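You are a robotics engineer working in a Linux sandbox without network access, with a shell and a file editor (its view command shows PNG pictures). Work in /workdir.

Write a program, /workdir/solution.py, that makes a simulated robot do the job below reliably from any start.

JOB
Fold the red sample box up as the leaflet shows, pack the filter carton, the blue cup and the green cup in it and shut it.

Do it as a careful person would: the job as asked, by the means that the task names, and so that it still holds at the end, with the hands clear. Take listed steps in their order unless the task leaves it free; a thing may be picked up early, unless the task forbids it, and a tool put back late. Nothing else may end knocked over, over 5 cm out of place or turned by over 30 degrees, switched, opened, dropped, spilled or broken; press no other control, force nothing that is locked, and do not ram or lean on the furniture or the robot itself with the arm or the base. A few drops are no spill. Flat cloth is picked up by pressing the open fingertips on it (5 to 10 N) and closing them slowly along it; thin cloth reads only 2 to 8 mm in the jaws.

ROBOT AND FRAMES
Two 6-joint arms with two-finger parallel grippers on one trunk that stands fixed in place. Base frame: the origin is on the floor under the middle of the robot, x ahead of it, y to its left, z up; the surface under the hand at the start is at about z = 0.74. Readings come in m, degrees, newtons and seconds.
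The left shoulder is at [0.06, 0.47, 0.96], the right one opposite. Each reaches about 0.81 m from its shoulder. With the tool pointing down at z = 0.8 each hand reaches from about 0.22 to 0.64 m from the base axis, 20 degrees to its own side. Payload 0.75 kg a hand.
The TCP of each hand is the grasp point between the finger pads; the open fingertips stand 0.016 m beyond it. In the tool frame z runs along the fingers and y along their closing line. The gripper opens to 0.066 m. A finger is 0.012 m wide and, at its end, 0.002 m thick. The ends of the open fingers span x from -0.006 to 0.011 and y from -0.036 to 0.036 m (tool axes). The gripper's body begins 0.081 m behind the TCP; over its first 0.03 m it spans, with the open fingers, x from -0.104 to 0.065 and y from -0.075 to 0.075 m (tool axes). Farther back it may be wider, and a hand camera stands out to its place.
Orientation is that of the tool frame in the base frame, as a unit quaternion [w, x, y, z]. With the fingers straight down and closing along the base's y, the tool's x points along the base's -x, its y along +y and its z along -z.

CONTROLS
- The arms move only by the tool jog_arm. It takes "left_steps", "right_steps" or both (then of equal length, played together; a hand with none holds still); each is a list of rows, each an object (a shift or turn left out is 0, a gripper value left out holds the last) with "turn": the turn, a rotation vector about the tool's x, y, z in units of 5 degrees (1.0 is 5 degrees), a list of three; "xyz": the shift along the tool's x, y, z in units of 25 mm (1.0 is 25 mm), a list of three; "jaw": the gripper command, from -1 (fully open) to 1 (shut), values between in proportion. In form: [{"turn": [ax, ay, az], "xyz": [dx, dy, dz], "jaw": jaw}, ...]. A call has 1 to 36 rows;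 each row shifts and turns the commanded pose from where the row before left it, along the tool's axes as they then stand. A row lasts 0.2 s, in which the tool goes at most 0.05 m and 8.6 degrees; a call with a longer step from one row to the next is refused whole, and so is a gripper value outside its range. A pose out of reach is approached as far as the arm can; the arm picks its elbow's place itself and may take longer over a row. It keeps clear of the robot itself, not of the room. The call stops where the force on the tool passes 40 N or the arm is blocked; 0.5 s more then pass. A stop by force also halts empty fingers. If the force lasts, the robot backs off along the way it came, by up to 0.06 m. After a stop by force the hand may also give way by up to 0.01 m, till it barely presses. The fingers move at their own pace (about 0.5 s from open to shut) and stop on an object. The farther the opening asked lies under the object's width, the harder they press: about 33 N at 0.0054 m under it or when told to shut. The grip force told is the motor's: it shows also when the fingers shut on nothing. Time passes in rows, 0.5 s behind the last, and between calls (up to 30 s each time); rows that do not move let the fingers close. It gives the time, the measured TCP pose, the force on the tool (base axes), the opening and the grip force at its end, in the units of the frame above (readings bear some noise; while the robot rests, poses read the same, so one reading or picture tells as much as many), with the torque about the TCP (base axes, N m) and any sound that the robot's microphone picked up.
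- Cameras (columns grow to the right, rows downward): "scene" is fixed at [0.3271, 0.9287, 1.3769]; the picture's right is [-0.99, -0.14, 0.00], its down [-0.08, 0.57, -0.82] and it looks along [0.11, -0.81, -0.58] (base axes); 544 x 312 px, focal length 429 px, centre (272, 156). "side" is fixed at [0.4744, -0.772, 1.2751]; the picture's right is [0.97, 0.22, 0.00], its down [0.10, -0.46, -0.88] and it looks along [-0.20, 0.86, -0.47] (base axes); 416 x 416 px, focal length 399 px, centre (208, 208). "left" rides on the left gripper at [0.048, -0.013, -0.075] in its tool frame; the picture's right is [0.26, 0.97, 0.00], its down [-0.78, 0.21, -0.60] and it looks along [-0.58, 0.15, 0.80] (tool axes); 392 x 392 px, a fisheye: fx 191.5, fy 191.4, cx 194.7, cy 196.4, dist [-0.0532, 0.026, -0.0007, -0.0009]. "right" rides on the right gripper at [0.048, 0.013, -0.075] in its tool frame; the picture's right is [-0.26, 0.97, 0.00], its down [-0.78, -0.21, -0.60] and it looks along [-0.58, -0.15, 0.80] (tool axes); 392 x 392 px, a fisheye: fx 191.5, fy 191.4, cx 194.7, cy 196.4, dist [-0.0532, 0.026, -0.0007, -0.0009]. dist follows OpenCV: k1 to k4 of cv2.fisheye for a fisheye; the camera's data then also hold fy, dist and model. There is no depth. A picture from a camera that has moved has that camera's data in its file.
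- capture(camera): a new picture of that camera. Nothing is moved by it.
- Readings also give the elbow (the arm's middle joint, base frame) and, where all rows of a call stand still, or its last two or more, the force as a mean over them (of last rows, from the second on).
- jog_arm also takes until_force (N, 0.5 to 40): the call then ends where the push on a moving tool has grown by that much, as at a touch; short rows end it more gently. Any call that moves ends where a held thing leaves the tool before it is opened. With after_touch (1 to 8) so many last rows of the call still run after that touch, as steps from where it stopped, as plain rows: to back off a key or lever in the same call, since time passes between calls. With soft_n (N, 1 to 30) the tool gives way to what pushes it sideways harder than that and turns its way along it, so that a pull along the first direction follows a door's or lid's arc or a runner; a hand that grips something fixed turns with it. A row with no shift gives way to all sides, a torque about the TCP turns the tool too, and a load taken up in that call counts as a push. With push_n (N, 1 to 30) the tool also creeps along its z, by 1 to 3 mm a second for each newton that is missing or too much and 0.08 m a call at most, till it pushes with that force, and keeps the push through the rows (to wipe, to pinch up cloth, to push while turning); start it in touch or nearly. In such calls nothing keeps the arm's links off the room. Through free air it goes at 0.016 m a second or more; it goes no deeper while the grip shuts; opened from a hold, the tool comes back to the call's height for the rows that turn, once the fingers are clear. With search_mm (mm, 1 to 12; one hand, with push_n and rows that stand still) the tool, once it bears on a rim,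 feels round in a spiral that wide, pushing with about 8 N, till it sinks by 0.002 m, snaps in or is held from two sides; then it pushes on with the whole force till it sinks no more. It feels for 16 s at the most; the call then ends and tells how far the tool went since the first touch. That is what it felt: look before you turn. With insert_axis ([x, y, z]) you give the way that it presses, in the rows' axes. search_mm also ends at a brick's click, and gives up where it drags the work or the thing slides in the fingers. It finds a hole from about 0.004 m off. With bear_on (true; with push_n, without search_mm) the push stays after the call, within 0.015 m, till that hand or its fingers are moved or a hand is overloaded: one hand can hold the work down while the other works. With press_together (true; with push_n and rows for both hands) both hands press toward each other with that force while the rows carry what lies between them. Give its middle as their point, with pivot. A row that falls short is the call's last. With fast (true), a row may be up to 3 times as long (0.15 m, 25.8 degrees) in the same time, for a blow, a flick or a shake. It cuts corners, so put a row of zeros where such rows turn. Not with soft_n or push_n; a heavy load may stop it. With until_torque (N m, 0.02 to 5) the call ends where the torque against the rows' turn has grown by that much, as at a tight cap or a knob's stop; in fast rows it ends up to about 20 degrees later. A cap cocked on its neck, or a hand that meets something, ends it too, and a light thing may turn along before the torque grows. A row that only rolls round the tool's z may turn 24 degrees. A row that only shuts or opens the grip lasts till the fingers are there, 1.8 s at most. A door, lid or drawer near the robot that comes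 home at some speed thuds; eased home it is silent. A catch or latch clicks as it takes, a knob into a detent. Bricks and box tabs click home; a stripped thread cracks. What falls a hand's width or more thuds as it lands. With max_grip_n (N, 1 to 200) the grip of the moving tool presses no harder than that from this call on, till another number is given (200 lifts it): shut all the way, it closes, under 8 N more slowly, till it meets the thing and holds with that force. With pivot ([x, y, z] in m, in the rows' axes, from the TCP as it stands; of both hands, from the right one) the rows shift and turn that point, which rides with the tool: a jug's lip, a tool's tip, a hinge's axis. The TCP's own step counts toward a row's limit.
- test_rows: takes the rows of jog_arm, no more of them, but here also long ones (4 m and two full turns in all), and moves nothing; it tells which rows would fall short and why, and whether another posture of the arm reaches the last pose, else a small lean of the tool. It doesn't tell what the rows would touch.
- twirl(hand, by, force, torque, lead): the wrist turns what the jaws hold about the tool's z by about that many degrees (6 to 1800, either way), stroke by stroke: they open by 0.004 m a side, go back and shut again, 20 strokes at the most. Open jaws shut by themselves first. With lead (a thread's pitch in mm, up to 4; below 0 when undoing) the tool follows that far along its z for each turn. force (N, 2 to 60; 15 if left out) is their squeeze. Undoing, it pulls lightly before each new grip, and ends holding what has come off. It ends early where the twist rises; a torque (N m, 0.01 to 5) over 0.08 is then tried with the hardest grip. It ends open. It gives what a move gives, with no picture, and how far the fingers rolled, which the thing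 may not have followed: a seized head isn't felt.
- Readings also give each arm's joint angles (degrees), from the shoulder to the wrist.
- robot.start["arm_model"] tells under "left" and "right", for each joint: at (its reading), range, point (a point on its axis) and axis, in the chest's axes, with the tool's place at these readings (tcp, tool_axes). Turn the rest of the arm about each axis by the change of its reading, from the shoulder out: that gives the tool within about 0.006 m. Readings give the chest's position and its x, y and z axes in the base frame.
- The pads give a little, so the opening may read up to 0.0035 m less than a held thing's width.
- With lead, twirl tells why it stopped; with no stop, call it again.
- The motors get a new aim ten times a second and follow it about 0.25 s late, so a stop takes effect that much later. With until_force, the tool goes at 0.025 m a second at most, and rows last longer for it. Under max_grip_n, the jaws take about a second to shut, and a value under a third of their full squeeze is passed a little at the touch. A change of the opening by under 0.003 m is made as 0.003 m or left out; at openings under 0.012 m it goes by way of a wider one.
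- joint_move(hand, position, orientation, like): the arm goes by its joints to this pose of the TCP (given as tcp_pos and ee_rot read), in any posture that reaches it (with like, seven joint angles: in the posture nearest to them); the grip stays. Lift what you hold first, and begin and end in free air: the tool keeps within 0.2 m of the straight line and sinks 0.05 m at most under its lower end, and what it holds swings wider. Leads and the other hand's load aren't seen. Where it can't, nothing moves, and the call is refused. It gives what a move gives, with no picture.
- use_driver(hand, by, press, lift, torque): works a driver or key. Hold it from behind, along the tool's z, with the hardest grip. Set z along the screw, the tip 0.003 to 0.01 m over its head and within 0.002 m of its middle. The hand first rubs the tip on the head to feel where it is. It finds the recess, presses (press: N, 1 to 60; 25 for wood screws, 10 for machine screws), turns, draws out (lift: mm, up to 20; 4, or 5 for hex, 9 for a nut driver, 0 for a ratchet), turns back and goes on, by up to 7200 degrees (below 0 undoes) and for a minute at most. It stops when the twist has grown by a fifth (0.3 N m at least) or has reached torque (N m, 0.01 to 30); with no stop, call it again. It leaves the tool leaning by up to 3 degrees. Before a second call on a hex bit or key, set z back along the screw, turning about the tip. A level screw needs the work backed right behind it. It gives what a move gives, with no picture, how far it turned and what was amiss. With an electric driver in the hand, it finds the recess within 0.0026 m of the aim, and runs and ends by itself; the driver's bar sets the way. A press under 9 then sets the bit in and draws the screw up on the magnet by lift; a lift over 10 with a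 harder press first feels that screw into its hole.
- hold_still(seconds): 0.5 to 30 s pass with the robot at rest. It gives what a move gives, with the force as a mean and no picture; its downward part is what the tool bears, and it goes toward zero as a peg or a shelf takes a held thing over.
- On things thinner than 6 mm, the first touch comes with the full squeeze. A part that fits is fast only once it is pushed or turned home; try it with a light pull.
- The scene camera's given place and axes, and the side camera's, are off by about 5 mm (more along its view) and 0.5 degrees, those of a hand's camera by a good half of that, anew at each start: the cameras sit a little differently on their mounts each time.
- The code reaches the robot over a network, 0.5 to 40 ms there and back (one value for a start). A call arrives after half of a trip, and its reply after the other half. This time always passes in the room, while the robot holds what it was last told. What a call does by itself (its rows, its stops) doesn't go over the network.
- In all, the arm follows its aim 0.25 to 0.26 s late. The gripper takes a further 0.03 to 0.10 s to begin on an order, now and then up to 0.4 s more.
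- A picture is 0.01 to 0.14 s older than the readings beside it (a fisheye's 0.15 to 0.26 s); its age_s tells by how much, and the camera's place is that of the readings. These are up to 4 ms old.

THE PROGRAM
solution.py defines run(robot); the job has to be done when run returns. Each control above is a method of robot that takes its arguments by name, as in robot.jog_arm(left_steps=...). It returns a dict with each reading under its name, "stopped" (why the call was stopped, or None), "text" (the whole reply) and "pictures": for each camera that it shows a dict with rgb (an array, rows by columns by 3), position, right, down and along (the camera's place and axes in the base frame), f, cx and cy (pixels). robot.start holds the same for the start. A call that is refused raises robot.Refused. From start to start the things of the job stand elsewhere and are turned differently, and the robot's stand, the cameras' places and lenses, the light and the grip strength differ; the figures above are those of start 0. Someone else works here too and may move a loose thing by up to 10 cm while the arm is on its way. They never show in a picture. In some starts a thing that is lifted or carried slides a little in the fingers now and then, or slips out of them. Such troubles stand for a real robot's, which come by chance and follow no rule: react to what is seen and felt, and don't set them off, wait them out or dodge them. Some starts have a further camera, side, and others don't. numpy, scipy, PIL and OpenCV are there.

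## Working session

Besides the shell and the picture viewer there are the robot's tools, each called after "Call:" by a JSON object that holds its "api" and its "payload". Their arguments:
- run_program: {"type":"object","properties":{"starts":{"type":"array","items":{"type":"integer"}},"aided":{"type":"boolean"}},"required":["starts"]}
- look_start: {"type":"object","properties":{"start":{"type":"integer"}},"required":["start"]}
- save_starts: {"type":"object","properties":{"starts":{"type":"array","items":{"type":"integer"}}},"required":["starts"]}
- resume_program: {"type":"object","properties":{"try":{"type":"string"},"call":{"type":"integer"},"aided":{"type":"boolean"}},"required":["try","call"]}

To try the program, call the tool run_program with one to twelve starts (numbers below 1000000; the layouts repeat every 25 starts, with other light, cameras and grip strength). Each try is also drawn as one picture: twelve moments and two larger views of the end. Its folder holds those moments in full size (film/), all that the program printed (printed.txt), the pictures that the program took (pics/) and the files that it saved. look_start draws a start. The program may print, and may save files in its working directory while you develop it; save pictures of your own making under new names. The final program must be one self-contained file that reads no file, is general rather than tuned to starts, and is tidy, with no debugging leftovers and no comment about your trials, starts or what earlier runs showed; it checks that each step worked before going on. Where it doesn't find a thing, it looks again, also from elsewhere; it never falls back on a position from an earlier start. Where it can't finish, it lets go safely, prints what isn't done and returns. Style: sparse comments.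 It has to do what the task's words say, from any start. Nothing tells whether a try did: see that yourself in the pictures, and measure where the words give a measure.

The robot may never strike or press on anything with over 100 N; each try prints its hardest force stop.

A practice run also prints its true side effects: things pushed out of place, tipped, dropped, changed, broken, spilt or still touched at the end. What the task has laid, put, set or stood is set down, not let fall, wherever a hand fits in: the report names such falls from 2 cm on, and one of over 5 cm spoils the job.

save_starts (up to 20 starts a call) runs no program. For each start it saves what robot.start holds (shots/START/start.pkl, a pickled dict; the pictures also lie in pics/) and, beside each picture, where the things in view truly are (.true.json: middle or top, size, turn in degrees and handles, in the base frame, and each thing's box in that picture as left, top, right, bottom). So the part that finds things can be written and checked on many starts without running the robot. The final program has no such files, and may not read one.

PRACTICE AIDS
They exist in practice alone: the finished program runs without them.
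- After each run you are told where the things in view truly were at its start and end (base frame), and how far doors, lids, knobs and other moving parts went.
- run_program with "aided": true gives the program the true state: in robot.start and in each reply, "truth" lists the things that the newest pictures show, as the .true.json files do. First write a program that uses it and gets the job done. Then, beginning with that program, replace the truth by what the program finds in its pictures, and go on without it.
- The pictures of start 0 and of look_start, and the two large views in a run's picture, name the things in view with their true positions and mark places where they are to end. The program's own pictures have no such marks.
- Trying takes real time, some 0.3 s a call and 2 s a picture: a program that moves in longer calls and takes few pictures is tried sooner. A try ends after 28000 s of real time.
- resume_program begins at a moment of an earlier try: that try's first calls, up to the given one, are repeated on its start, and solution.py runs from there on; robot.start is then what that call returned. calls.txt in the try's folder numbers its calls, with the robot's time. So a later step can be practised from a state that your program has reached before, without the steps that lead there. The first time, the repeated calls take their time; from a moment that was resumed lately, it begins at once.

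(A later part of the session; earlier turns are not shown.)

```bash
cd /workdir; cat src/a_base.py src/b_box.py src/b_items.py
```

```text
"""Folds the red sample box, packs it and shuts it. Lengths are in mm, angles in degrees."""
import contextlib
import copy
import functools
import itertools
import re

import cv2
import numpy as np
from scipy.ndimage import binary_opening, distance_transform_edt, label, map_coordinates
from scipy.spatial.transform import Rotation

TABLE = 740.0
SIGN = {'left': 1, 'right': -1}
X, Y, Z = np.eye(3)


class Failed(Exception):
    pass


def vec(*a):
    return np.array(a, float)


def unit(v):
    return v / (np.linalg.norm(v, axis=-1, keepdims=True) + 1e-12)


def rot(v):
    return Rotation.from_rotvec(v, degrees=True).as_matrix()


def rotvec(R):
    return Rotation.from_matrix(R).as_rotvec(degrees=True)


def cos_sin(a):
    return np.cos(np.radians(a)), np.sin(np.radians(a))


def rz(a):
    c, s = cos_sin(a)
    return np.array([[c, -s, 0], [s, c, 0], [0, 0, 1]])


def ry(a):
    c, s = cos_sin(a)
    return np.array([[c, 0, s], [0, 1, 0], [-s, 0, c]])


def wrap(a):
    return (a + 180) % 360 - 180


def tool(azimuth, tilt, roll=0):
    """Fingers lean from straight down by tilt toward azimuth, rolled about their own axis."""
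    return rz(azimuth) @ ry(180 - tilt) @ rz(roll)


# ---------------------------------------------------------------- kinematics

UPPER, FORE, HAND, KINK = 305.94, 300.0, 199.7, 11.31


def shoulder(side):
    return vec(60, 470 * side, 960)


def chain(side, q):
    """Points and axes of the six joints, TCP and tool axes."""
    waist = rz(q[0])
    elbow = shoulder(side) + waist @ ry(q[1] + KINK)[:, 2] * UPPER
    fore = waist @ ry(q[1] + q[2]) @ rz(q[3])
    wrist = elbow + fore[:, 2] * FORE
    R = fore @ ry(q[4]) @ rz(q[5])
    points = np.array([shoulder(side), shoulder(side), elbow, wrist, wrist, wrist])
    axes = np.array([Z, waist[:, 1], waist[:, 1], fore[:, 2], fore[:, 1], R[:, 2]])
    return points, axes, wrist + R[:, 2] * HAND, R


def forward(side, q):
    return chain(side, q)[2:]


def inverse(side, p, R):
    d = p - R[:, 2] * HAND - shoulder(side)
    bend = np.arccos(np.clip((d @ d - UPPER ** 2 - FORE ** 2) / (2 * UPPER * FORE), -1, 1))
    lean = np.arctan2(np.hypot(d[0], d[1]), d[2]) - np.arctan2(FORE * np.sin(bend), UPPER + FORE * np.cos(bend))
    waist, lean, bend = np.degrees([np.arctan2(d[1], d[0]), lean, bend])
    M = (rz(waist) @ ry(lean + bend)).T @ R
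    w = np.degrees([np.arctan2(M[1, 2], M[0, 2]), np.arccos(np.clip(M[2, 2], -1, 1)), np.arctan2(M[2, 1], -M[2, 0])])
    return np.r_[waist, lean - KINK, bend + KINK, w]


def jacobian(side, q, point=np.zeros(3)):
    """Shift of a point of the tool (mm) and its turn (degrees) for each degree of the joints."""
    points, axes, p, R = chain(side, q)
    return np.r_[np.radians(np.cross(axes, p + R @ point - points).T), axes.T]


# ---------------------------------------------------------------- pictures

class Camera:
    def __init__(self, picture):
        self.rgb = picture['rgb']
        self.p = np.array(picture['position']) * 1000
        u, _, v = np.linalg.svd(np.array([picture[k] for k in ('right', 'down', 'along')]).T)
        self.R = u @ v
        self.f = vec(picture['f'], picture.get('fy', picture['f']))
        self.c = vec(picture['cx'], picture['cy'])
        self.dist = picture['dist'] if picture.get('model') == 'fisheye' else None

    def bend(self, a):
        return a * (1 + sum(k * a ** (2 * i + 2) for i, k in enumerate(self.dist)))

    def project(self, points, move=None):
        """Pixels of the points; move is a further shift and turn of the camera."""
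        p, R = (self.p, self.R) if move is None else (self.p + move[:3], rot(move[3:]) @ self.R)
        c = (points - p) @ R
        if self.dist is None:
            return self.c + self.f * c[..., :2] / np.maximum(c[..., 2:], 1e-3)
        r = np.linalg.norm(c[..., :2], axis=-1, keepdims=True) + 1e-9
        return self.c + self.f * c[..., :2] / r * self.bend(np.minimum(np.arctan2(r, c[..., 2:]), 1.5))

    def rays(self, pixels):
        m = (pixels - self.c) / self.f
        if self.dist is None:
            return unit(np.concatenate([m, np.ones_like(m[..., :1])], -1)) @ self.R.T
        a = np.linspace(0, 1.6, 400)
        a = np.interp(np.linalg.norm(m, axis=-1, keepdims=True), self.bend(a), a)
        return np.concatenate([unit(m) * np.sin(a), np.cos(a)], -1) @ self.R.T

    def covers(self, pixels, margin=3):
        h, w = self.rgb.shape[:2]
        inside = (pixels >= margin).all(-1) & (pixels < vec(w, h) - 1 - margin).all(-1)
        return inside if self.dist is None else inside & (np.linalg.norm(pixels - self.c, axis=-1) < 193 - margin)

    def move(self, move):
        self.p, self.R = self.p + move[:3], rot(move[3:]) @ self.R


def sample(image, pixels):
    return map_coordinates(image, [pixels[..., 1], pixels[..., 0]], order=1, mode='nearest')


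def along(corners, spacing, closed=False):
    """Evenly spread points of a polyline, with its direction at each."""
    corners = np.array(corners, float)
    points, ways = [], []
    for a, b in zip(corners, np.roll(corners, -1, 0) if closed else corners[1:]):
        n = int(round(np.linalg.norm(b - a) / spacing))
        points += [a + (b - a) * (i + 0.5) / n for i in range(n)]
        ways += [unit(b - a)] * n
    return np.array(points), np.array(ways)


def normals(camera, points, ways, outward, move=None):
    pixels = camera.project(points, move)
    t = unit(camera.project(points + ways, move) - pixels)
    n = np.c_[t[:, 1], -t[:, 0]]
    return pixels, n * np.sign(((camera.project(points + outward, move) - pixels) * n).sum(1, keepdims=True))


def find_drops(image, pixels, n, reach):
    """Where the image falls most steeply along each normal, and by how much."""
    far = np.ceil(np.max(reach, initial=1)) + 1
    s = np.arange(-far, far + 0.01, 0.25)
    profile = sample(image, pixels[:, None] + n[:, None] * s[:, None])
    drop = (profile[:, :-8] - profile[:, 8:]) * (abs(s[4:-4]) <= np.reshape(reach, (-1, 1)))
    return pixels + n * s[4:-4][drop.argmax(1)][:, None], drop.max(1)


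def robust_step(residual, x, scale, prior, rounds=3):
    """Gauss-Newton with outliers played down; prior is the expected size of each unknown."""
    for _ in range(rounds):
        r = residual(x)
        J = np.array([(residual(x + d * 0.01) - r) / 0.01 for d in np.eye(len(x))]).T
        w = 1 / (1 + (r / scale) ** 2) / scale ** 2
        H = J.T @ (J * w[:, None])
        x = x - np.linalg.solve(H + np.diag(1 / prior ** 2), J.T @ (w * r) + x / prior ** 2)
    return x, H


# ---------------------------------------------------------------- the box
# Box frame: origin under the middle of the base, x toward the lid, y to the left.

CARD = 3.0


def mirrored(half):
    return list(half) + [(x, -y) for x, y in half[::-1]]


def make_panels():
    """name: (parent, point of the crease, way from the crease to the free edge, flat outline)"""
    panels = {
        'base': (None, (0, 0), (1, 0), mirrored([(-64.1, 91.2), (64, 91.2)])),
        'front': ('base', (-64.1, 0), (-1, 0), mirrored([(-113.3, 92.7), (-64.1, 92.7)])),
        'top': ('front', (-113.3, 0), (-1, 0), mirrored([(-119.3, 90), (-113.3, 90)])),
        'inner': ('top', (-119.3, 0), (-1, 0), mirrored([(-166.2, 86.5), (-119.3, 89.2)])),
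        'back': ('base', (64, 0), (1, 0), mirrored([(64, 92.7), (113, 92.7)])),
        'lid': ('back', (113, 0), (1, 0), mirrored([(113, 88), (231, 88)])),
        'flap': ('lid', (231, 0), (1, 0), mirrored([(231, 82.6), (272.5, 71.4)]))}
    for s in (1, -1):
        for name, parent, at, way, outline in (
                ('side', 'base', (0, 91.2), (0, 1), [(-60.8, 91.2), (-60.8, 141), (60.8, 141), (60.8, 91.2)]),
                ('front ear', ('side', s), (-60.8, 117), (-1, 0),
                 [(-60.8, 94.5), (-120.7, 94.5), (-120.7, 129), (-100, 139.3), (-60.8, 139.3)]),
                ('back ear', ('side', s), (60.8, 117), (1, 0),
                 [(60.8, 139.3), (97.5, 139.3), (117.8, 129), (117.8, 94.5), (60.8, 94.5)]),
                ('wing', 'lid', (171, 86.7), (0, 1),
                 [(119.5, 86.7), (121.2, 94), (126.2, 102.5), (142.3, 117.6), (164, 128.5), (209.4, 128.5), (224.7, 86.7)])):
            panels[name, s] = parent, at * vec(1, s), way * vec(1, s), np.array(outline)[::s] * (1, s)
    return {k: (parent, np.r_[at, CARD / 2], np.r_[way, 0.0], np.array(outline, float))
            for k, (parent, at, way, outline) in panels.items()}


PANELS = make_panels()
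OUTLINE = np.array(mirrored([
    (-166.2, 32.5), (-169.3, 33.5), (-169.3, 66), (-166.2, 67.3), (-166.2, 86.5), (-120.7, 89.2), (-120.7, 129),
    (-100, 139.3), (-61, 139.3), (-61, 140.9), (61, 140.9), (61, 139.3), (97.5, 139.3), (117.8, 129), (117.8, 94.5),
    (119.5, 87), (121.2, 94), (126.2, 102.5), (142.3, 117.6), (164, 128.5), (209.4, 128.5), (224.2, 88.4),
    (231.4, 88.4), (231.4, 82.6), (272.5, 71.4)]))
RIM, RIM_WAY = along(np.c_[OUTLINE, np.full(len(OUTLINE), CARD)], 5, closed=True)
RIM, RIM_WAY = (a[(abs(abs(RIM[:, 0]) - 119) > 3) | (abs(RIM[:, 1]) > 97)] for a in (RIM, RIM_WAY))
RIM_OUT = np.cross(Z, RIM_WAY)


class Box:
    def __init__(self, x, y, yaw):
        self.pose = vec(x, y, yaw)
        self.angles = dict.fromkeys(PANELS, 0.0)

    @property
    def R(self):
        return rz(self.pose[2])

    def world(self, *point):
        """Base-frame place of a point, or of an array of points, given in the box frame."""
        return np.squeeze(np.array(point, float)) @ self.R.T + vec(*self.pose[:2], TABLE)

    def local(self, points):
        return (points - vec(*self.pose[:2], TABLE)) @ self.R

    def frames(self, angles=None):
        """For each panel the turn and shift that take its flat points into the base frame."""
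        angles = {**self.angles, **(angles or {})}
        frames = {None: (self.R, self.world(0, 0, 0))}
        for name, (parent, at, way, _) in PANELS.items():
            R, t = frames[parent]
            fold = rot(np.cross(way, Z) * angles[name]) if angles[name] else np.eye(3)
            frames[name] = R @ fold, t + R @ (at - fold @ at)
        return frames

    def stacked(self):
        return [np.array(part) for part in zip(*list(self.frames().values())[1:])]

    def point(self, name, reach, slide=0.0, above=0.0, angles=None):
        """A point of a panel: reach from its crease, slide along it, above its inner face."""
        _, at, way, _ = PANELS[name]
        R, t = self.frames(angles)[name]
        return R @ (at + way * reach + abs(np.cross(way, Z)) * slide + Z * above) + t

    def distance(self, points, angles=None, skip=()):
        frames, nearest = self.frames(angles), np.inf
        for name, (_, _, _, outline) in PANELS.items():
            if name not in skip:
                R, t = frames[name]
                nearest = np.minimum(nearest, block_distance((points - t) @ R, np.r_[outline.min(0), 0],
                                                             np.r_[outline.max(0), CARD]))
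        return nearest


def block_distance(points, low, high):
    d = np.maximum(low - points, points - high)
    return np.linalg.norm(np.maximum(d, 0), axis=-1) + np.minimum(d.max(-1), 0)


def redness(rgb):
    f = cv2.GaussianBlur(rgb.astype(np.float32), (0, 0), 0.7)
    return (f[..., 0] - f[..., 1]) / (f[..., 0] + f[..., 1] + 30)


def sight_blank(camera, box, search, prior=(30, 10)):
    """The move of the camera that lays the flat blank's outline on its picture, and how firmly it is known."""
    red, light = redness(camera.rgb), camera.rgb.max(2).astype(np.float32)
    points, ways, out = box.world(RIM), RIM_WAY @ box.R.T, RIM_OUT @ box.R.T
    seen = np.where(light > 0.45 * np.median(light[60:250, 100:290]), red, np.nan)
    pixels, n = normals(camera, points[::3], ways[::3], out[::3])
    pairs = camera.p + 100 * camera.rays(np.array([pixels - 4 * n, pixels + 4 * n]))
    steps = np.arange(-search, search + 0.01, min(1.4, search / 5))
    best, move = -1, None
    for turn in np.stack(np.meshgrid(steps, steps, steps[::2]), -1).reshape(-1, 3):
        trial = np.r_[0, 0, 0, camera.R @ turn]
        inner, outer = sample(seen, camera.project(pairs, trial))
        score = np.nansum(np.clip(inner - outer, -0.15, 0.15))
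        if score > best:
            best, move = score, trial
    for reach in (10, 7, 5, 3, 2):
        pixels, n = normals(camera, points, ways, out, move)
        edge, drop = find_drops(red, pixels, n, reach)
        good = (drop > 0.07) & np.isfinite(sample(seen, edge + 3 * n)) & camera.covers(edge)
        if good.sum() < 50:
            return None

        def residual(m):
            return ((camera.project(points[good], m) - edge[good]) * n[good]).sum(1)
        move, firmness = robust_step(residual, move, reach / 4, np.repeat(prior, 3))
    return (move, firmness) if (np.abs(residual(move)) < 0.7).sum() >= 50 else None


# ---------------------------------------------------------------- the things to pack

SIZES = {'filter carton': (75, 36, 30), 'blue cup': (42, 42, 32), 'green cup': (52, 52, 29)}
LIFT = 9.0
COMPASS = np.array(cos_sin(np.arange(0, 360, 15)))


class Item:
    def __init__(self, name):
        self.name, self.size, self.pose, self.error = name, vec(*SIZES[name]), None, np.inf
        self.round = self.size[0] == self.size[1]
        if self.round:
            self.shape = np.vstack([np.c_[COMPASS.T / 2, np.full(24, z)] for z in (0, 0.5)]) * self.size
        else:
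            self.shape = np.array(list(itertools.product((-0.5, 0, 0.5), (-0.5, 0.5), (0, 1)))) * self.size

    @property
    def place(self):
        return vec(*self.pose[:2], TABLE)

    def distance(self, points):
        if self.pose is None:
            return np.full(points.shape[:-1], np.inf)
        local = (points - self.place) @ rz(self.pose[2])
        if self.round:
            local = np.stack([np.hypot(local[..., 0], local[..., 1]), 0 * local[..., 1], local[..., 2]], -1)
        return block_distance(local, self.size * (-0.5, -0.5, 0), self.size * (0.5, 0.5, 1))

    def patches(self, camera):
        """For each patch of the item's colour, how far it reaches in every direction of the picture."""
        r, g, b = cv2.split(cv2.GaussianBlur(camera.rgb.astype(np.float32), (0, 0), 0.7))
        total = r + g + b + 40
        mask = {'filter carton': (np.minimum(r, 1.15 * g) - b > 0.19 * total) | (np.minimum(r, g) > 245),
                'blue cup': b - np.maximum(r, g) > 0.06 * total,
                'green cup': g - np.maximum(r, b) > 0.055 * total}[self.name]
        mask = cv2.morphologyEx(np.uint8(mask), cv2.MORPH_CLOSE, np.ones((3, 3)))
        contours = cv2.findContours(mask, cv2.RETR_EXTERNAL, cv2.CHAIN_APPROX_SIMPLE)[0]
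        return [(c[:, 0] @ COMPASS).max(0) for c in contours if cv2.contourArea(c) > 40]

    def fit(self, camera, reach, height):
        """The pose in which the item would cover a patch, and its likely error."""
        ray = camera.rays(COMPASS @ reach / 12)
        far = (height + self.shape[:, 2].mean() - camera.p[2]) / min(ray[2], -1e-3)
        x, y, _ = camera.p + far * ray
        if not (180 < x < 720 and -660 < y < 500):
            return np.inf, None
        pixel = far / camera.f[0]

        def residual(pose):
            outline = camera.project(self.shape @ rz(pose[2]).T + vec(x + pose[0], y + pose[1], height))
            return ((outline @ COMPASS).max(0) - reach) * pixel
        pose = min((vec(0, 0, yaw) for yaw in range(-90, 90, 15)), key=lambda pose: abs(residual(pose)).sum())
        for scale in (4, 2, 1):
            pose, _ = robust_step(residual, pose, scale, vec(50, 50, 500))
        share = (abs(residual(pose)) < 1.5 + pixel).mean()
        return (pixel / -ray[2] / share ** 4 if share > 0.6 else np.inf), pose + (x, y, 0)

    def locate(self, cameras, carried=False):
        """Takes the pose from the picture that shows the item best, if any does."""
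        fits = [self.fit(camera, reach, TABLE + (LIFT if carried else 1)) for camera in cameras for reach in self.patches(camera)]
        self.error, pose = min(fits, key=lambda fit: fit[0], default=(np.inf, None))
        if np.isfinite(self.error) and (self.pose is None or self.error < 3 or
                                        np.linalg.norm((pose - self.pose)[:2]) > 8 * self.error):
            self.pose = pose
```

```bash
cd /workdir; cat src/c_arm.py src/d_map.py src/d_track.py src/z_dev.py
```

```text
# ---------------------------------------------------------------- the arms

OPEN = 66.0
DEAD_BAND = vec(0.12, 0.8, 0.43, 0.2, 0.22, 0.15)
SAG = vec(0, 1.0, 0.5, 0, 0, 0)
CLOSE_ENOUGH = vec(0.07, 0.08, 0.1, 0.3, 0.17, 0.5)
GIVE = vec(0.7, 0.2, 0.2, 0.3, 0.05, 0.3)  # degrees for each N m
BLOCKS = np.array([((-22, -78, -95), (22, 78, -70)), ((40, -28, -95), (65, 28, -70)),
                   ((-120, -21, -135), (-35, 21, -90)), ((-35, -35, -230), (35, 35, -95))])
FINGER_EDGES = (([(-1.2, 33.3, 11.7), (-15.9, 37, -30.3)], (-1, -1, 0)),
                ([(1.9, 33, 14.7), (6.9, 33, 14.7)], (0, -1, 1)),
                ([(9.6, 37, 11.7), (15, 46.3, -13.3)], (1, 0, 0.5)))


def tip(finger=0, gap=OPEN):
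    """The end of the finger on the tool's +y or -y side, or (0) the middle between them."""
    return vec(4.5, finger * (gap / 2 + 1), 16.2)


@functools.lru_cache(None)
def finger_points(finger, gap, spacing):
    """Points on the four edges of a finger, in the tool frame."""
    rings = [[(x, finger * (gap / 2 + y), z) for x in xs for y in ys]
             for z, xs, ys in ((16.2, (0, 10), (0, 2)), (-28, (-16, 20), (4, 22)), (-68, (-27, 30), (7, 28)))]
    return np.vstack([rings[0]] + [along(edge, spacing)[0] for edge in zip(*rings)])


@functools.lru_cache(None)
def hull(gap):
    """Points on the outside of the gripper, in the tool frame."""
    points = [*finger_points(1, gap, 10), *finger_points(-1, gap, 10)]
    for low, high in BLOCKS:
        axes = [np.linspace(a, b, 2 + (b - a) // 30) for a, b in zip(low, high)]
        points += list(np.stack(np.meshgrid(*axes), -1).reshape(-1, 3))
    return np.array(points)


class Way:
    """A pose to pass: the tool's point `at` lies at p. push is a force to exert there, gap the jaws' opening."""

    def __init__(self, p, R, at=(0, 0, 0), push=(0, 0, 0), gap=None):
        self.at, self.R, self.push, self.gap = vec(*at), R, vec(*push), gap
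        self.tcp = p - R @ self.at

    @property
    def point(self):
        return self.tcp + self.R @ self.at

    def shifted(self, shift, push=(0, 0, 0)):
        return Way(self.point + shift, self.R, self.at, push, self.gap)

    def swung(self, hinge, turn):
        return Way(hinge + rot(turn) @ (self.point - hinge), rot(turn) @ self.R, self.at, self.push, self.gap)


class Arm:
    def __init__(self, name, reply):
        self.name, self.side = name, SIGN[name]
        self.offsets = np.zeros(18)  # of the joints, the shoulder's place and turn, the camera's place and turn
        self.gap, self.middle, self.holding, self.carrying = OPEN, SAG.copy(), None, False
        self.read(reply)
        p, R = forward(self.side, self.q)
        camera = Camera(reply['pictures'][name])
        self.mount = vec(48.1, -12.8 * self.side, -74.9), R.T @ camera.R
        self.restart()

    def read(self, reply):
        turn = Rotation.from_quat(np.roll(reply[self.name + '_ee_rot'], -1)).as_matrix()
        self.q = inverse(self.side, np.array(reply[self.name + '_tcp_pos']) * 1000, turn)
        self.readings, self.force = reply[self.name + '_joint angles'], np.array(reply[self.name + '_force'])
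        self.width = reply[self.name + '_gripper_width'] * 1000

    def restart(self):
        self.sent, self.aim = self.q, self.q
        self.heading, self.run, self.push, self.at = np.zeros(6), np.zeros(6), np.zeros(3), np.zeros(3)

    def pose(self, q=None, offsets=None):
        """Where the TCP truly is at these joint readings."""
        o = self.offsets if offsets is None else offsets
        p, R = forward(self.side, (self.q if q is None else q) + o[:6])
        lean, pivot = rot(o[9:12]), shoulder(self.side)
        return lean @ (p - pivot) + pivot + o[6:9], lean @ R

    def joints(self, p, R):
        o = self.offsets
        lean, pivot = rot(o[9:12]), shoulder(self.side)
        return inverse(self.side, (p - pivot - o[6:9]) @ lean + pivot, lean.T @ R) - o[:6]

    def camera_pose(self, q=None, offsets=None):
        o = self.offsets if offsets is None else offsets
        p, R = self.pose(q, o)
        return p + R @ (self.mount[0] + o[12:15]), R @ rot(o[15:]) @ self.mount[1]

    def where(self, at):
        p, R = self.pose()
        return p + R @ at

    def body(self, q=None, gap=None):
        p, R = self.pose(self.aim if q is None else q)
        return p + hull(self.gap if gap is None else gap) @ R.T

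    def row(self, q, gap, push=np.zeros(3), at=np.zeros(3)):
        """The next row toward joint readings q, led by what friction, sag and the push will take off it."""
        step, self.aim, self.gap, self.push, self.at = q - self.aim, q, gap, push, at
        self.heading = np.clip(self.heading + step / 0.08, -1, 1)
        self.run = np.where(self.run * step >= 0, self.run + step, step)
        torque = np.degrees(jacobian(self.side, q, at)[:3].T @ push) / 1000
        p0, R0 = forward(self.side, self.sent)
        self.sent = q + DEAD_BAND * self.heading - self.middle + GIVE * torque
        p, R = forward(self.side, self.sent)
        return {'xyz': (R0.T @ (p - p0) / 25).tolist(), 'turn': (rotvec(R0.T @ R) / 5).tolist(),
                'jaw': float(1 - 2 * self.gap / OPEN)}

    def learn(self):
        """After a move through free air: where the joints come to rest beside their aim."""
        rest = np.clip(self.q - self.sent + DEAD_BAND * self.heading, SAG - 1, SAG + 1)
        self.middle += 0.3 * (rest - self.middle) * (abs(self.run) > 0.5)

    def correct(self):
        """Leads the joints on that rest beside their aim, and lets friction hold the others."""
        miss = self.q - self.aim
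        off = abs(miss) > CLOSE_ENOUGH
        self.middle = np.clip(self.middle + miss * off * 0.35, SAG - 1, SAG + 1)
        self.heading = -np.sign(miss) * off

    def fit_fingers(self, cameras):
        """The camera's shift on its mount, from where the open fingers stand in its pictures."""
        light = np.percentile([c.rgb.max(2) for c in cameras], 75, axis=0).astype(np.float32)
        dark = -np.log(cv2.GaussianBlur(light, (0, 0), 0.7) + 10)
        camera = copy.copy(cameras[0])
        camera.p, camera.R = self.mount
        points, ways, out = [], [], []
        for flip in (vec(1, 1, 1), vec(1, -1, 1)):
            for (a, b), side in FINGER_EDGES:
                points += list(np.linspace(a, b, 8) * flip)
                ways += [unit(np.subtract(b, a)) * flip] * 8
                out += [side * flip] * 8
        points, ways, out = np.array(points), np.array(ways), np.array(out)
        shifts = np.stack(np.meshgrid(*[np.arange(-9, 9.1, 1.5)] * 3), -1).reshape(-1, 1, 3)
        pixels, n = camera.project(points - shifts), normals(camera, points, ways, out)[1]
        contrast = np.clip(sample(dark, pixels - 2 * n) - sample(dark, pixels + 2 * n), 0, 0.5)
        move = np.r_[shifts[contrast.sum(1).argmax(), 0], 0, 0, 0]
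        for reach in (4, 3, 2):
            pixels, n = normals(camera, points, ways, out, move)
            edge, drop = find_drops(dark, pixels, n, reach)
            move, firmness = robust_step(lambda m: ((camera.project(points, m) - edge) * n).sum(1)[drop > 0.15],
                                         move, reach / 4, vec(3, 3, 3, 0.3, 0.3, 0.3))
        return move, firmness


def apart(a, b):
    """The room between two grippers, each given as TCP, axes and opening."""
    room = np.inf
    for (p, R, gap), (other, turn, opening) in ((a, b), (b, a)):
        points = (other + hull(opening) @ turn.T - p) @ R
        jaws = [((-w, -gap / 2 - d, low), (w, gap / 2 + d, high)) for w, d, low, high in ((28, 28, -70, -20), (17, 17, -20, 16))]
        room = min(room, *(block_distance(points, *np.array(block)).min() for block in [*BLOCKS, *jaws]))
    return room


def slack(q):
    """How many degrees the joints are inside their comfortable range."""
    return min(q[2] - 32, 150 - q[2], 130 - abs(q[3]), q[4] - 14, 118 - q[4], 168 - abs(q[5]), 64 - q[1])


def weights(firmness, slack):
    """Turns an error into standard deviations, given how firmly it was measured and the model's own slack."""
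    return np.linalg.cholesky(np.linalg.inv(np.linalg.inv(firmness + 1e-6 * np.eye(6)) + np.diag(slack ** 2))).T


OFFSET_SIZES = 2 * vec(0.7, 0.5, 0.5, 3, 3, 3, 3, 3, 2, 0.25, 0.25, 0.01, 3, 3, 3, 0.3, 0.3, 0.3)


def fit_arms(arms, views, fingers, pose):
    """Fits the arms' offsets and the blank's pose to views: (arm, readings, camera in the box frame, weights)."""
    def residual(x):
        offsets, box = dict(zip(arms, x[:36].reshape(2, 18))), Box(*pose + x[36:])
        out = [W @ (offsets[arm][12:] - move) for arm, (move, W) in fingers.items()]
        for arm, q, (p, R), W in views:
            cp, cR = arm.camera_pose(q, offsets[arm])
            out.append(W @ np.r_[cp - box.world(p), rotvec(cR @ (box.R @ R).T)])
        return np.concatenate(out)
    x = np.r_[arms[0].offsets, arms[1].offsets, 0, 0, 0]
    for scale in (20, 6, 2):
        x, _ = robust_step(residual, x, scale, np.r_[OFFSET_SIZES, OFFSET_SIZES, 50, 50, 50], 2)
    arms[0].offsets, arms[1].offsets = x[:36].reshape(2, 18)
    return pose + x[36:], np.linalg.norm(residual(x)[12:].reshape(-1, 6), axis=1)


# ---------------------------------------------------------------- the table from above

CELL = 5.0
GROUND = np.stack([*np.mgrid[0:900:CELL, -650:650:CELL], np.full((180, 260), TABLE)], -1)


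def ground_view(camera):
    """The picture laid on the table's plane, and where it shows that plane rather than the dark robot."""
    pixels = camera.project(GROUND).astype(np.float32)
    rgb = cv2.remap(cv2.GaussianBlur(camera.rgb, (0, 0), 0.8), pixels[..., 0], pixels[..., 1], cv2.INTER_LINEAR)
    shown = camera.covers(pixels)
    middle = shown & (abs(GROUND[..., 0] - 450) < 200) & (abs(GROUND[..., 1] + 50) < 350)
    if middle.sum() < 100:
        return rgb, shown & False
    return rgb, shown & (rgb.max(2) > 0.5 * np.percentile(rgb.max(2)[middle], 70))


def tints(rgb):
    """Red over green and green over blue, as logarithms."""
    f = np.log(rgb.astype(np.float32) + 8)
    return f[..., :2] - f[..., 1:]


def map_obstacles(cameras, box, items):
    """For each cell, the distance to whatever large thing no picture shows to be bare table."""
    beside = box.distance(GROUND)
    free = (beside < 12) | (GROUND[..., 0] < 290) | (GROUND[..., 1] > 430) | (GROUND[..., 1] < -300)
    for item in items:
        free |= item.distance(GROUND) < 20
    near = np.zeros_like(free)
    for camera in sorted(cameras, key=lambda c: c.dist is None):
        rgb, shown = ground_view(camera)
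        ring = shown & (beside > 20) & (beside < 120) & (GROUND[..., 0] > 260)
        if ring.sum() > 300:
            like = np.linalg.norm(tints(rgb) - np.median(tints(rgb)[ring], 0), axis=-1) < 0.09
            free |= binary_opening(like & shown, np.ones((4, 4))) & ~(near & (camera.dist is None))
            near |= shown & (camera.dist is not None)
    patches = label(binary_opening(~free, np.ones((3, 3))))[0]
    return distance_transform_edt((patches == 0) | (np.bincount(patches.ravel()) < 400)[patches]) * CELL


# ---------------------------------------------------------------- following the box

def panel_sides(outline):
    """Outward normals of a panel's sides, and how far out each lies."""
    out = unit(np.roll(outline, -1, 0) - outline) @ [[0, 1], [-1, 0]]
    out *= np.sign(((outline - outline.mean(0)) * out).sum(1, keepdims=True))
    return out, (out * outline).sum(1)


def panel_edges():
    """Points round each flat panel: its number, their place, direction and outward normal, and which are cut."""
    parts = []
    for number, (_, _, _, outline) in enumerate(PANELS.values()):
        points, ways = along(np.c_[outline, np.full(len(outline), CARD / 2)], 8, closed=True)
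        out = np.cross(Z, ways)
        out *= np.sign(((points[:, :2] - outline.mean(0)) * out[:, :2]).sum(1, keepdims=True))
        cut = ~np.any([((points + out)[:, :2] @ n.T < limit).all(1) for n, limit in SIDES], axis=0)
        parts.append((np.full(len(points), number), points, ways, out, cut))
    return map(np.concatenate, zip(*parts))


def panel_faces():
    """Points spread over the flat panels: their panel's number and their place."""
    points = np.mgrid[-160:272:20, -130:131:20].reshape(2, -1).T
    owner, index = np.nonzero([(points @ out.T < limit).all(1) for out, limit in SIDES])
    return owner, np.c_[points[index], np.full(len(index), CARD / 2)]


def folded(frames, owner, points):
    return np.einsum('nij,nj->ni', frames[0][owner], points) + frames[1][owner]


SIDES = [panel_sides(panel[3]) for panel in PANELS.values()]
OWNER, EDGE, EDGE_WAY, EDGE_OUT, CUT = panel_edges()
FACES, CREASES = panel_faces(), list(PANELS)[1:]


class Sight:
    """A picture, and the edges of the box at which its red should end."""

    def __init__(self, camera):
        self.camera, self.red, light = camera, redness(camera.rgb), camera.rgb.max(2)
        self.vote = np.where(self.red > 0.15, 1.0, -1.0 * (light > 0.6 * np.percentile(light, 70)))
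        self.vote *= camera.covers(np.stack(np.indices(light.shape)[::-1], -1))

    def votes(self, points):
        """1 where a point is seen as red, -1 where it is not, 0 where the dark robot may hide it."""
        pixels = self.camera.project(points)
        return sample(self.vote, pixels) * self.camera.covers(pixels)

    def depth(self, frames, rays):
        nearest = np.full(rays.shape[:-1], np.inf)
        for R, t, (out, limit) in zip(*frames, SIDES):
            origin, way = (self.camera.p - t) @ R, rays @ R
            far = (CARD / 2 - origin[2]) / (way[..., 2] + 1e-9)
            hit = ((origin[:2] + far[..., None] * way[..., :2]) @ out.T < limit).all(-1) & (far > 0)
            nearest = np.where(hit, np.minimum(nearest, far), nearest)
        return nearest

    def edges(self, box):
        """The edge points that show: panel, flat place, pixel, outward normal, pixels for each mm, and if red lies beyond."""
        camera, frames = self.camera, box.stacked()
        R, points = frames[0][OWNER], folded(frames, OWNER, EDGE)
        ways, out = (np.einsum('nij,nj->ni', R, v) for v in (EDGE_WAY, EDGE_OUT))
        far = np.linalg.norm(camera.p - points, axis=1)
        back = (camera.p - points) / far[:, None]
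        face = np.sign((back * R[..., 2]).sum(1, keepdims=True)) * CARD / 2
        pixels, n = normals(camera, points + face * R[..., 2], ways, out)
        scale = camera.f[0] / far
        step = n * np.maximum(2, 3 * scale)[:, None]
        inset = points - 2 * out - camera.p
        own, inside, outside = self.depth(frames, np.array([unit(inset), *camera.rays(np.array([pixels - step, pixels + step]))]))
        shown = (own > np.linalg.norm(inset, axis=1) - 1) & np.isfinite(inside) & camera.covers(pixels, 6)
        shown &= np.isinf(outside) | CUT & ((back * out).sum(1) * scale > 0.15)
        return [a[shown] for a in (OWNER, EDGE + face * Z, pixels, n, scale, np.isfinite(outside))]

    def evidence(self, pixels, n, reach):
        """For each edge point: 1 where red ends within reach, below 0 where it does not, 0 where no red is seen."""
        spots = pixels[..., None, :] + (n * reach[:, None])[:, None] * np.linspace(-1, 1, 7)[:, None]
        red = sample(self.red, spots)
        drop = np.clip((red[..., :2].max(-1) - red[..., 1:].min(-1) - 0.04) / 0.08, 0, 1)
        return (1.6 * drop - 0.6) * (red[..., :2].max(-1) > 0.15)

    def support(self, box, scale):
        """How much red the box covers and how many of its cut edges show inside it; scale is pixels for each mm."""
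        outlines = self.camera.project(folded(box.stacked(), OWNER, EDGE))
        cover = np.zeros(self.red.shape, np.uint8)
        for number in range(len(PANELS)):
            cv2.fillPoly(cover, [np.int32(outlines[OWNER == number].clip(-2000, 2000) * 8)], 1, shift=3)
        _, _, pixels, n, scales, within = self.edges(box)
        cuts = self.evidence(pixels, n, 1.5 + 3.5 * scales) * within * np.minimum(scales, 1)
        return self.vote[cover > 0].sum() / (40 * max(scale, 0.6) ** 2) + cuts.sum()


def search_pose(sights, box, reach):
    """The pose within reach of the present one that lays most of the box on red."""
    points, pose = box.local(folded(box.stacked(), *FACES)), box.pose
    for span in (reach, reach / 4, reach / 16):
        steps = np.linspace(-1, 1, 13)
        shifts = pose[:2] + np.stack(np.meshgrid(steps, steps), -1).reshape(-1, 2) * span[:2]
        yaws = pose[2] + steps * span[2]
        places = np.c_[shifts, np.full(len(shifts), TABLE)][:, None]
        scores = np.array([sum(sight.votes(places + points @ rz(yaw).T).sum(1) for sight in sights) for yaw in yaws])
        turn, shift = np.unravel_index(scores.argmax(), scores.shape)
        pose = np.r_[shifts[shift], yaws[turn]]
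    return pose


def scan_angle(sights, box, name):
    """Sets a crease to the angle that the pictures support best."""
    held = box.angles[name]
    step = {'back': 2, 'lid': 2.5, 'front': 4}.get(name, 6)
    scales = [sight.camera.f[0] / np.linalg.norm(box.point(name, 30) - sight.camera.p) for sight in sights]
    scores = {}
    for angle in held + step * np.arange(-int((held + 12) / step), (98 - held) / step):
        box.angles[name] = angle
        scores[angle] = sum(s.support(box, scale) for s, scale in zip(sights, scales)) - 0.15 * min(abs(angle - held), 24)
    box.angles[name] = max(scores, key=scores.get, default=held)


def refine(sights, box, unsure, slacks):
    """Fits pose and unsure angles to the edges, the other angles and each camera being a little off as well.

    Returns how many edge points fit and how many do not."""
    pose, angles = box.pose.copy(), vec(*(box.angles[name] for name in CREASES))
    free = np.array([name in unsure for name in CREASES])
    prior = np.r_[8, 8, 3, np.where(free, 5, 1.5),
                  np.ravel([np.repeat((0.6, 0.03) if s.camera.dist is None else (0.8, 0.3), 3) for s in sights])]
    x = np.zeros(len(prior))

    def set_box(shift, turns):
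        box.pose, box.angles = pose + shift, dict(zip(PANELS, [0, *angles + turns]))
        return box.stacked()

    def residual(x):
        frames = set_box(x[:3], x[3:17])
        return np.concatenate([((sight.camera.project(folded(frames, owner, flat), move) - edge) * n).sum(1) / spread
                               for sight, move, (owner, flat, edge, n, spread) in zip(sights, x[17:].reshape(-1, 6), matches)])
    for slack in slacks:
        set_box(x[:3], x[3:17])
        matches, count = [], 0
        for sight in sights:
            owner, flat, pixels, n, scale, _ = sight.edges(box)
            reach = np.minimum(1.5 + slack * scale, 25)
            edge, drop = find_drops(sight.red, pixels, n, reach)
            weight = sight.evidence(pixels, n, reach)
            good = (weight > 0) & (drop > 0.05)
            count += (weight != 0).sum()
            matches.append((owner[good], flat[good], edge[good], n[good], (0.4 + 0.25 * slack * scale)[good]))
        x, _ = robust_step(residual, x, 1, prior, 2)
    fits = (abs(residual(x)) < 2).sum()
    set_box(x[:3], x[3:17] * free)
    return fits, count - fits


def track(sights, box, unsure):
    refine(sights, box, unsure, (8, 4))
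    for name in unsure:
        scan_angle(sights, box, name)
    return refine(sights, box, unsure, (4, 2, 1.5))


def follow(sights, box, unsure, guesses=({},)):
    """The box as the pictures show it, whether it has stayed or was moved; None if nothing fits.

    guesses are other angles to start from."""
    best, found = -np.inf, None
    for angles in guesses:
        stayed = copy.deepcopy(box)
        stayed.angles.update(angles)
        moved = copy.deepcopy(stayed)
        moved.pose = search_pose(sights, stayed, vec(130, 130, 45))
        for trial, bonus in ((stayed, 8), (moved, 0)):
            fits, misses = track(sights, trial, unsure)
            trial.fit = fits, misses
            if fits > max(40, 1.2 * misses) and fits - misses / 2 + bonus > best:
                best, found = fits - misses / 2 + bonus, trial
    return found


# ================================================================ development harness
import pickle, base64, zlib, time, io, traceback
LOG = open('log.txt', 'w'); REC = []; TRUTH = {}
def log(*a):
    f = lambda x: np.round(x, 1).tolist() if isinstance(x, (np.ndarray, float, np.floating)) else x
    print(*[f(x) for x in a], file=LOG, flush=True)
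SHORT = {'front wall': 'front', 'wall top': 'top', 'inner wall': 'inner', 'back wall': 'back', 'lid': 'lid', 'lid flap': 'flap'}
for _n, _s in SIGN.items():
    SHORT.update({_n + ' side': ('side', _s), _n + ' front ear': ('front ear', _s), _n + ' back ear': ('back ear', _s), _n + ' lid wing': ('wing', _s)})
def abbr(k): return k if isinstance(k, str) else ''.join(w[0] for w in k[0].split()) + 'LR'[k[1] < 0]
class Proxy:
    def __init__(s, r, n=0, names=None): s.r, s.n, s.start, s.Refused = r, n, r.start, r.Refused; s.note(r.start); s.start_names = names or list(r.start['pictures'])
    def note(s, rep):
        s.t = rep.get('time_s', getattr(s, 't', 0))
        for t in rep.get('truth') or []: TRUTH[t['name']] = dict(t, n=s.n)
    def __getattr__(s, k):
        def f(**a):
            if k == 'joint_move': log('align', a['hand'])
            s.n += 1; rep = getattr(s.r, k)(**a); s.note(rep); s.last = rep
            if rep.get('stopped'): log('STOP', rep['stopped'][:150])
            if rep.get('heard'): log('HEARD', rep['heard'])
            return rep
        return f
def true_angles(): return {SHORT[n[15:]]: t['now'] for n, t in TRUTH.items() if n[15:] in SHORT and 'now' in t}
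def true_pose():
    b = TRUTH['red sample box']; return vec(b['centre'][0] * 1000, b['centre'][1] * 1000, wrap(b['yaw'] + 90))
def freeze(o):
    class P(pickle.Pickler):
        def persistent_id(s, x):
            if isinstance(x, Proxy): return 'robot'
            if isinstance(x, type) and globals().get(x.__name__) is x and x.__module__ == Proxy.__module__: return 'class ' + x.__name__
    f = io.BytesIO(); P(f).dump(o); return base64.b64encode(zlib.compress(f.getvalue())).decode()
def thaw(txt, robot):
    class U(pickle.Unpickler):
        def persistent_load(s, k): return robot if k == 'robot' else globals()[k[6:]]
    return U(io.BytesIO(zlib.decompress(base64.b64decode(txt)))).load()
class Dev(Job):
    gauge = np.zeros(3); tag = ''; in_hand = None
    def say(s, tag, *arms):
        a = true_angles(); o = []
        for arm in arms:
            at = arm.at; p, R = arm.pose(arm.aim); o += [arm.name[0], 'aim', s.box.local(p + R @ at), 'err', (arm.where(at) - p - R @ at) @ s.box.R, 'F', (arm.force @ s.box.R).round(), 'w', round(arm.width, 1)]
        d = true_pose() + s.gauge - s.box.pose if TRUTH else np.zeros(3); b = TRUTH.get('red sample box', {})
        ch = {k: v for k, v in a.items() if abs(v - s.__dict__.setdefault('said', {}).get(k, 0)) > 0.6}; s.said.update(ch)
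        log(f'[{s.robot.t:.0f}]', tag, *o, ' '.join(f'{abbr(k)}={v:.0f}' for k, v in ch.items()), *(['box', d.round()] if abs(d).max() > 1.5 else []), *(['tilt', b.get('tilt'), b['centre'][2]] if b.get('tilt') else []))
    record = True
    def errors(s):
        if not TRUTH: return []
        e = s.box.pose - true_pose() - s.gauge; e[:2] = e[:2] @ s.box.R[:2, :2]; a = true_angles(); o = ['err', e]
        o += [f'{abbr(k)}={v:.0f}({a[k]:.0f})' for k, v in s.box.angles.items() if k in a and (abs(v - a[k]) > 6 or k in s.unsure)]
        for n, i in s.items.items():
            d = None if i.pose is None else i.pose[:2] - vec(*TRUTH[n]['centre'][:2]) * 1000 - s.gauge[:2] if n in TRUTH else np.zeros(2)
            if d is None or abs(d).max() > 7: o += [n[:5], d, i.error]
        return o
    def look(s, *a, **k):
        s.unsure = a; s.tag = [f.name for f in traceback.extract_stack() if f.name not in ('look', 'check')][-1]
        try: d = super().look(*a, **k)
        except Failed: log(f'[{s.robot.t:.0f}] LOST', s.tag, *s.errors()); raise
        log(f'[{s.robot.t:.0f}] look', s.tag, f'd={d:.0f}', *(s.errors() or [s.box.pose, *[f'{abbr(k)}={s.box.angles[k]:.0f}' for k in a]])); return d
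    def work(s, first=0, last=99, marks=True):
        items = s.items; s.items = {n: Item(n) for n in SIZES}
        for n, i in s.items.items(): i.pose = items[n].pose if n in items and items[n].pose is not None else np.zeros(3)
        steps = list(s.steps()); s.items = items
        for i, (what, *step) in enumerate(steps):
            if first <= i <= last:
                if marks: s.mark(str(i))
                log('STEP', i, what); s.ensure(*step); s.say('done')
        s.mark(str(last + 1))
    def picture(s, name):
        camera = super().picture(name)
        if s.record: REC.append(dict(q=[a.q for a in s.arms], cam=name, tag=s.tag, camera=dict(camera.__dict__), truth=dict(TRUTH), angles=true_angles(), pose=true_pose() + s.gauge if TRUTH else None, belief=(s.box.pose.copy(), dict(s.box.angles)), gaps=[a.width for a in s.arms], unsure=s.__dict__.get('unsure'), offsets=[a.offsets for a in s.arms], gauge=s.gauge, time=s.robot.t, items={n: i.pose for n, i in s.items.items()}))
        return camera
    def snap(s, tag): s.tag = tag; s.pictures()
    def survey(s):
        s.tag = 'survey'; s.unsure = ()
        if DROP_SIDE(s.robot.start): s.fixed.pop('side', None); s.lens.pop('side', None); log('NO SIDE')
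        super().survey()
        if TRUTH: s.gauge = s.box.pose - true_pose(); log('gauge', s.gauge, *s.errors())
    def mark(s, name):
        log('MARK', name, s.robot.n)
        for c in s.lens.values(): c.rgb = np.zeros_like(c.rgb)
        open(f'state_{name}.txt', 'w').write(repr((s.robot.n, freeze((s.__dict__, TRUTH)), s.robot.start_names)))
def DROP_SIDE(start): return int(start['pictures']['scene']['rgb'].sum()) % 2
def run(robot):
    t0 = time.time(); job = None
    global STATE, STAGE
    if STATE:
        STATE, STAGE = STATE[min(STATE, key=lambda t: abs(t - robot.start['time_s']))]
        robot = Proxy(robot, STATE[0], STATE[2]); job = Test.__new__(Test); d, T = thaw(STATE[1], robot); job.__dict__.update(d); T.update(TRUTH); TRUTH.update(T)
    else: job = Test(Proxy(robot))
    try: job.test(STAGE)
    except Exception: log(*[l.strip()[:160] for l in traceback.format_exc().split('\n') if 'File' in l and 'line' in l or 'Error' in l or 'Failed' in l or 'Refused' in l][1:]); job.snap('error')
    finally:
        pickle.dump(REC, open('rec.pkl', 'wb')); log('END', job.robot.n, job.robot.t, 'real', round(time.time() - t0))
```

```bash
cd /workdir; head -75 runs/074_start16/log.txt | cut -c1-220; ls runs/074_start16 | head -40; cat go; cat L; cat off.py
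```

```text
align left
align right
align right
cal [330.9, -122.0, 9.4] [2.3, 1.7, 1.9, 1.1, 1.6, 3.6, 1.6, 0.9, 1.0, 3.1, 1.1, 1.1]
fixed ('scene', array([ 0.48177814, -0.6726469 , -0.34473894, -0.19527232,  0.47037503,
        0.05960637])) ('side', array([ 0.89976869,  3.21500365,  2.68372302, -0.2812477 ,  0.07143408,
       -0.02681858]))
gauge [0.9, 0.0, 0.4] err [0.0, 0.0, 0.0]
MARK 0 46
STEP 0 move the green cup aside
choice right [np.int64(0), 0, 0, 0] 15
[84] look pick_up d=1 err [-0.5, -0.2, -0.1]
[92] got r aim [69.3, -256.2, 23.2] err [-1.6, 0.0, 0.5] F [2.0, 0.0, -1.0] w 45.6 
[99] down r aim [-70.0, -361.2, 8.0] err [-1.1, 0.2, -0.9] F [-0.0, 1.0, 9.0] w 40.8 
[105] look set_down d=0 err [-0.5, -0.2, -0.1]
[105] done 
MARK 1 68
STEP 1 move the blue cup aside
choice right [np.int64(0), 0, 0, 0] 15
[110] look pick_up d=0 err [-0.6, -0.3, -0.1]
choice right [np.int64(0), 0, -15, 0] 15
[114] look pick_up d=0 err [-0.7, -0.5, -0.1]
[121] got r aim [-106.4, -206.1, 7.0] err [-1.7, 0.3, -1.2] F [-0.0, -0.0, 5.0] w 35.0 
[132] down r aim [15.8, -395.2, 8.0] err [-2.0, 0.8, -1.5] F [-2.0, 1.0, 6.0] w 32.3 
[138] look set_down d=0 err [-0.7, -0.2, -0.1]
[138] done 
MARK 2 96
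STEP 2 move the filter carton aside
choice left [np.int64(0), 0, 0, 0] 15
align left
[145] look pick_up d=0 err [-0.7, -0.1, -0.1]
[155] got l aim [149.9, 180.6, 28.2] err [0.2, -2.0, 3.4] F [3.0, -3.0, -0.0] w 35.4 
[165] down l aim [78.0, 415.0, 13.0] err [2.7, -3.1, 2.2] F [-0.0, -0.0, 3.0] w 35.4 
[171] look set_down d=0 err [-0.6, 0.0, -0.1]
[171] done 
MARK 3 123
STEP 3 bring the blank within reach
choice left [(0, 110, 3.0), -50, 15, 0] 30
choice right [(90, -110, 3.0), -75, 15, 0] 30
[187] look drag_blank d=0 err [-0.6, -0.1, -0.1]
[194] dragged l aim [4.3, 113.3, 4.1] err [-8.7, -6.6, 0.7] F [7.0, -11.0, 5.0] w 0.0 r aim [90.2, -109.2, 4.4] err [-0.8, -1.5, -0.1] F [-6.0, -7.0, 10.0] w 0.0  box [3.0, -5.0, 4.0]
[198] look drag_blank d=8 err [-0.6, -0.7, -0.0]
[198] done 
MARK 4 141
STEP 4 fold the left side
choice right [0, 1] 22.2
[211] look prise d=0 err [-0.9, -0.7, -0.0]
[219] pressed r aim [0.0, 87.2, 3.0] err [-0.2, -0.8, -0.1] F [-6.0, -10.0, 25.0] w 55.1 
[225] spanned r aim [0.0, 87.2, 3.0] err [-0.2, -0.5, -0.1] F [-4.0, -8.0, 25.0] w 52.4  box [1.0, 3.0, 0.0]
[226] prising r aim [0.0, 87.2, 3.0] err [-0.2, -0.5, -0.0] F [7.0, 11.0, 14.0] w 52.4 sL=1 box [1.0, 3.0, 0.0]
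[227] prising r aim [0.0, 87.2, 3.0] err [-0.4, -0.4, -0.1] F [7.0, 11.0, 13.0] w 52.4 sL=2 box [1.0, 3.0, 0.0]
[227] prising r aim [0.0, 87.2, 3.0] err [-0.2, -0.4, -0.1] F [6.0, 12.0, 12.0] w 52.4 sL=4 box [1.0, 3.0, 0.0]
[228] prising r aim [0.0, 87.2, 3.0] err [-0.3, -0.4, -0.3] F [8.0, 12.0, 13.0] w 52.4 sL=8 box [1.0, 3.0, 0.0]
[229] prising r aim [-0.0, 87.2, 3.0] err [0.1, -0.3, -0.5] F [6.0, 10.0, 13.0] w 51.7 sL=12 box [1.0, 3.0, 0.0]
[230] prising r aim [0.0, 87.2, 3.0] err [-0.1, -0.0, -0.6] F [6.0, 11.0, 13.0] w 51.3 sL=17 box [1.0, 3.0, 0.0]
[231] prising r aim [-0.0, 87.2, 3.0] err [-0.6, -5.6, -4.7] F [3.0, 3.0, 8.0] w 28.9 sL=3 box [1.0, 4.0, 0.0]
[237] look prise d=4 err [-0.5, -0.1, -0.7] sL=2(3)
[237] prised 
choice right [0, 1] 24.0
[242] look prise d=0 err [-0.5, -0.3, -0.7]
[251] pressed r aim [0.0, 87.2, 3.0] err [-0.8, -2.2, -0.1] F [-4.0, -9.0, 25.0] w 55.1 
[257] spanned r aim [0.0, 87.2, 3.0] err [-0.8, -1.7, -0.2] F [-5.0, -7.0, 26.0] w 53.4 
[258] prising r aim [0.0, 87.2, 3.0] err [-0.9, -1.7, -0.0] F [6.0, 11.0, 12.0] w 53.0 
[258] prising r aim [0.0, 87.2, 3.0] err [-0.9, -2.1, 0.1] F [6.0, 11.0, 12.0] w 53.0 sL=4
[259] prising r aim [0.0, 87.2, 3.0] err [-1.0, -1.9, -0.1] F [5.0, 8.0, 13.0] w 53.0 sL=6
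[260] prising r aim [0.0, 87.2, 3.0] err [-1.0, -2.0, -0.4] F [6.0, 9.0, 12.0] w 53.0 sL=10
[261] prising r aim [0.0, 87.2, 3.0] err [-1.2, -1.2, -0.5] F [2.0, 4.0, 15.0] w 46.9 sL=12 box [2.0, -1.0, 1.0]
[262] prising r aim [0.0, 87.2, 3.0] err [-0.9, -1.3, -1.1] F [5.0, 9.0, 11.0] w 46.2 sL=17 box [2.0, -1.0, 1.0]
[263] prising r aim [0.0, 87.2, 3.0] err [-1.1, -1.2, -1.6] F [7.0, 9.0, 9.0] w 46.2 sL=26 box [2.0, -1.0, 1.0]
[264] prising r aim [0.0, 87.2, 3.0] err [-0.9, -1.2, -1.8] F [4.0, 7.0, 7.0] w 45.2 sL=41 box [2.0, -3.0, 1.0]
[278] look prise d=5 err [-0.4, 0.8, -0.6] sL=16(20)
[278] prised sL=20
choice right [(0, -45, 3.0), -100, 35, 90] 30
[288] look press d=1 err [-0.3, 0.1, -0.6]
[298] look fold_side d=1 err [-0.9, -0.8, -0.6] sL=12(13)
calls.txt
film
film.png
log.txt
pics
printed.txt
rec.pkl
solution.py
state_0.txt
state_1.txt
state_10.txt
state_2.txt
state_3.txt
state_4.txt
state_5.txt
state_6.txt
state_7.txt
state_8.txt
state_9.txt
#!/bin/bash
# ./go last [run:mark ...]
cd /workdir; l=$1; shift; python3 mk.py x8.py "$@"; echo "LAST=$l" >> solution.py
#!/bin/bash
# ./L regex run# : logs of all starts of a run
n=${2:-$(ls /workdir/runs | tail -1 | cut -c1-3)}
for d in $(ls -d /workdir/runs/$n /workdir/runs/${n}_* 2>/dev/null); do echo "== $(basename $d)"; grep -E "${1:-.}" $d/log.txt | grep -v '^MARK' | cut -c1-${W:-200}; done
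"""offline: load a marked state without a robot"""
import glob,sys,os
os.chdir('/tmp')
for f in sorted(glob.glob('/workdir/src/[a-z]_*.py')): exec(compile(open(f).read(),f,'exec'))
def state(run,mark):
    d=sorted(glob.glob(f'/workdir/runs/{run}*'))[-1]; st=eval(open(f'{d}/state_{mark}.txt').read())
    job=Dev.__new__(Dev); dd,T=thaw(st[1],None); job.__dict__.update(dd); TRUTH.update(T); return job
np.set_printoptions(precision=1,suppress=True,linewidth=200)
def why(job,arm,ways,beside=()):
    for w in ways:
        q=arm.joints(w.tcp,w.R); g=w.gap or 0.; P=w.tcp+hull(g)@w.R.T
        st=np.maximum(map_coordinates(job.obstacles,((P-GROUND[0,0])[:,:2]/CELL).T,order=1,mode='nearest'),P[:,2]-TABLE-270).min()
        print('   ',arm.name[0],q.round(),'slack',round(slack(q)),'plate',round(block_distance(P,*PLATE).min()),'stand',round(st),'table',round(P[hull(g)[:,2]<-40][:,2].min()-TABLE),'apart',[round(min([apart((w.tcp,w.R,g),(b.tcp,b.R,b.gap or 0.)) for b in beside],default=99))])
```

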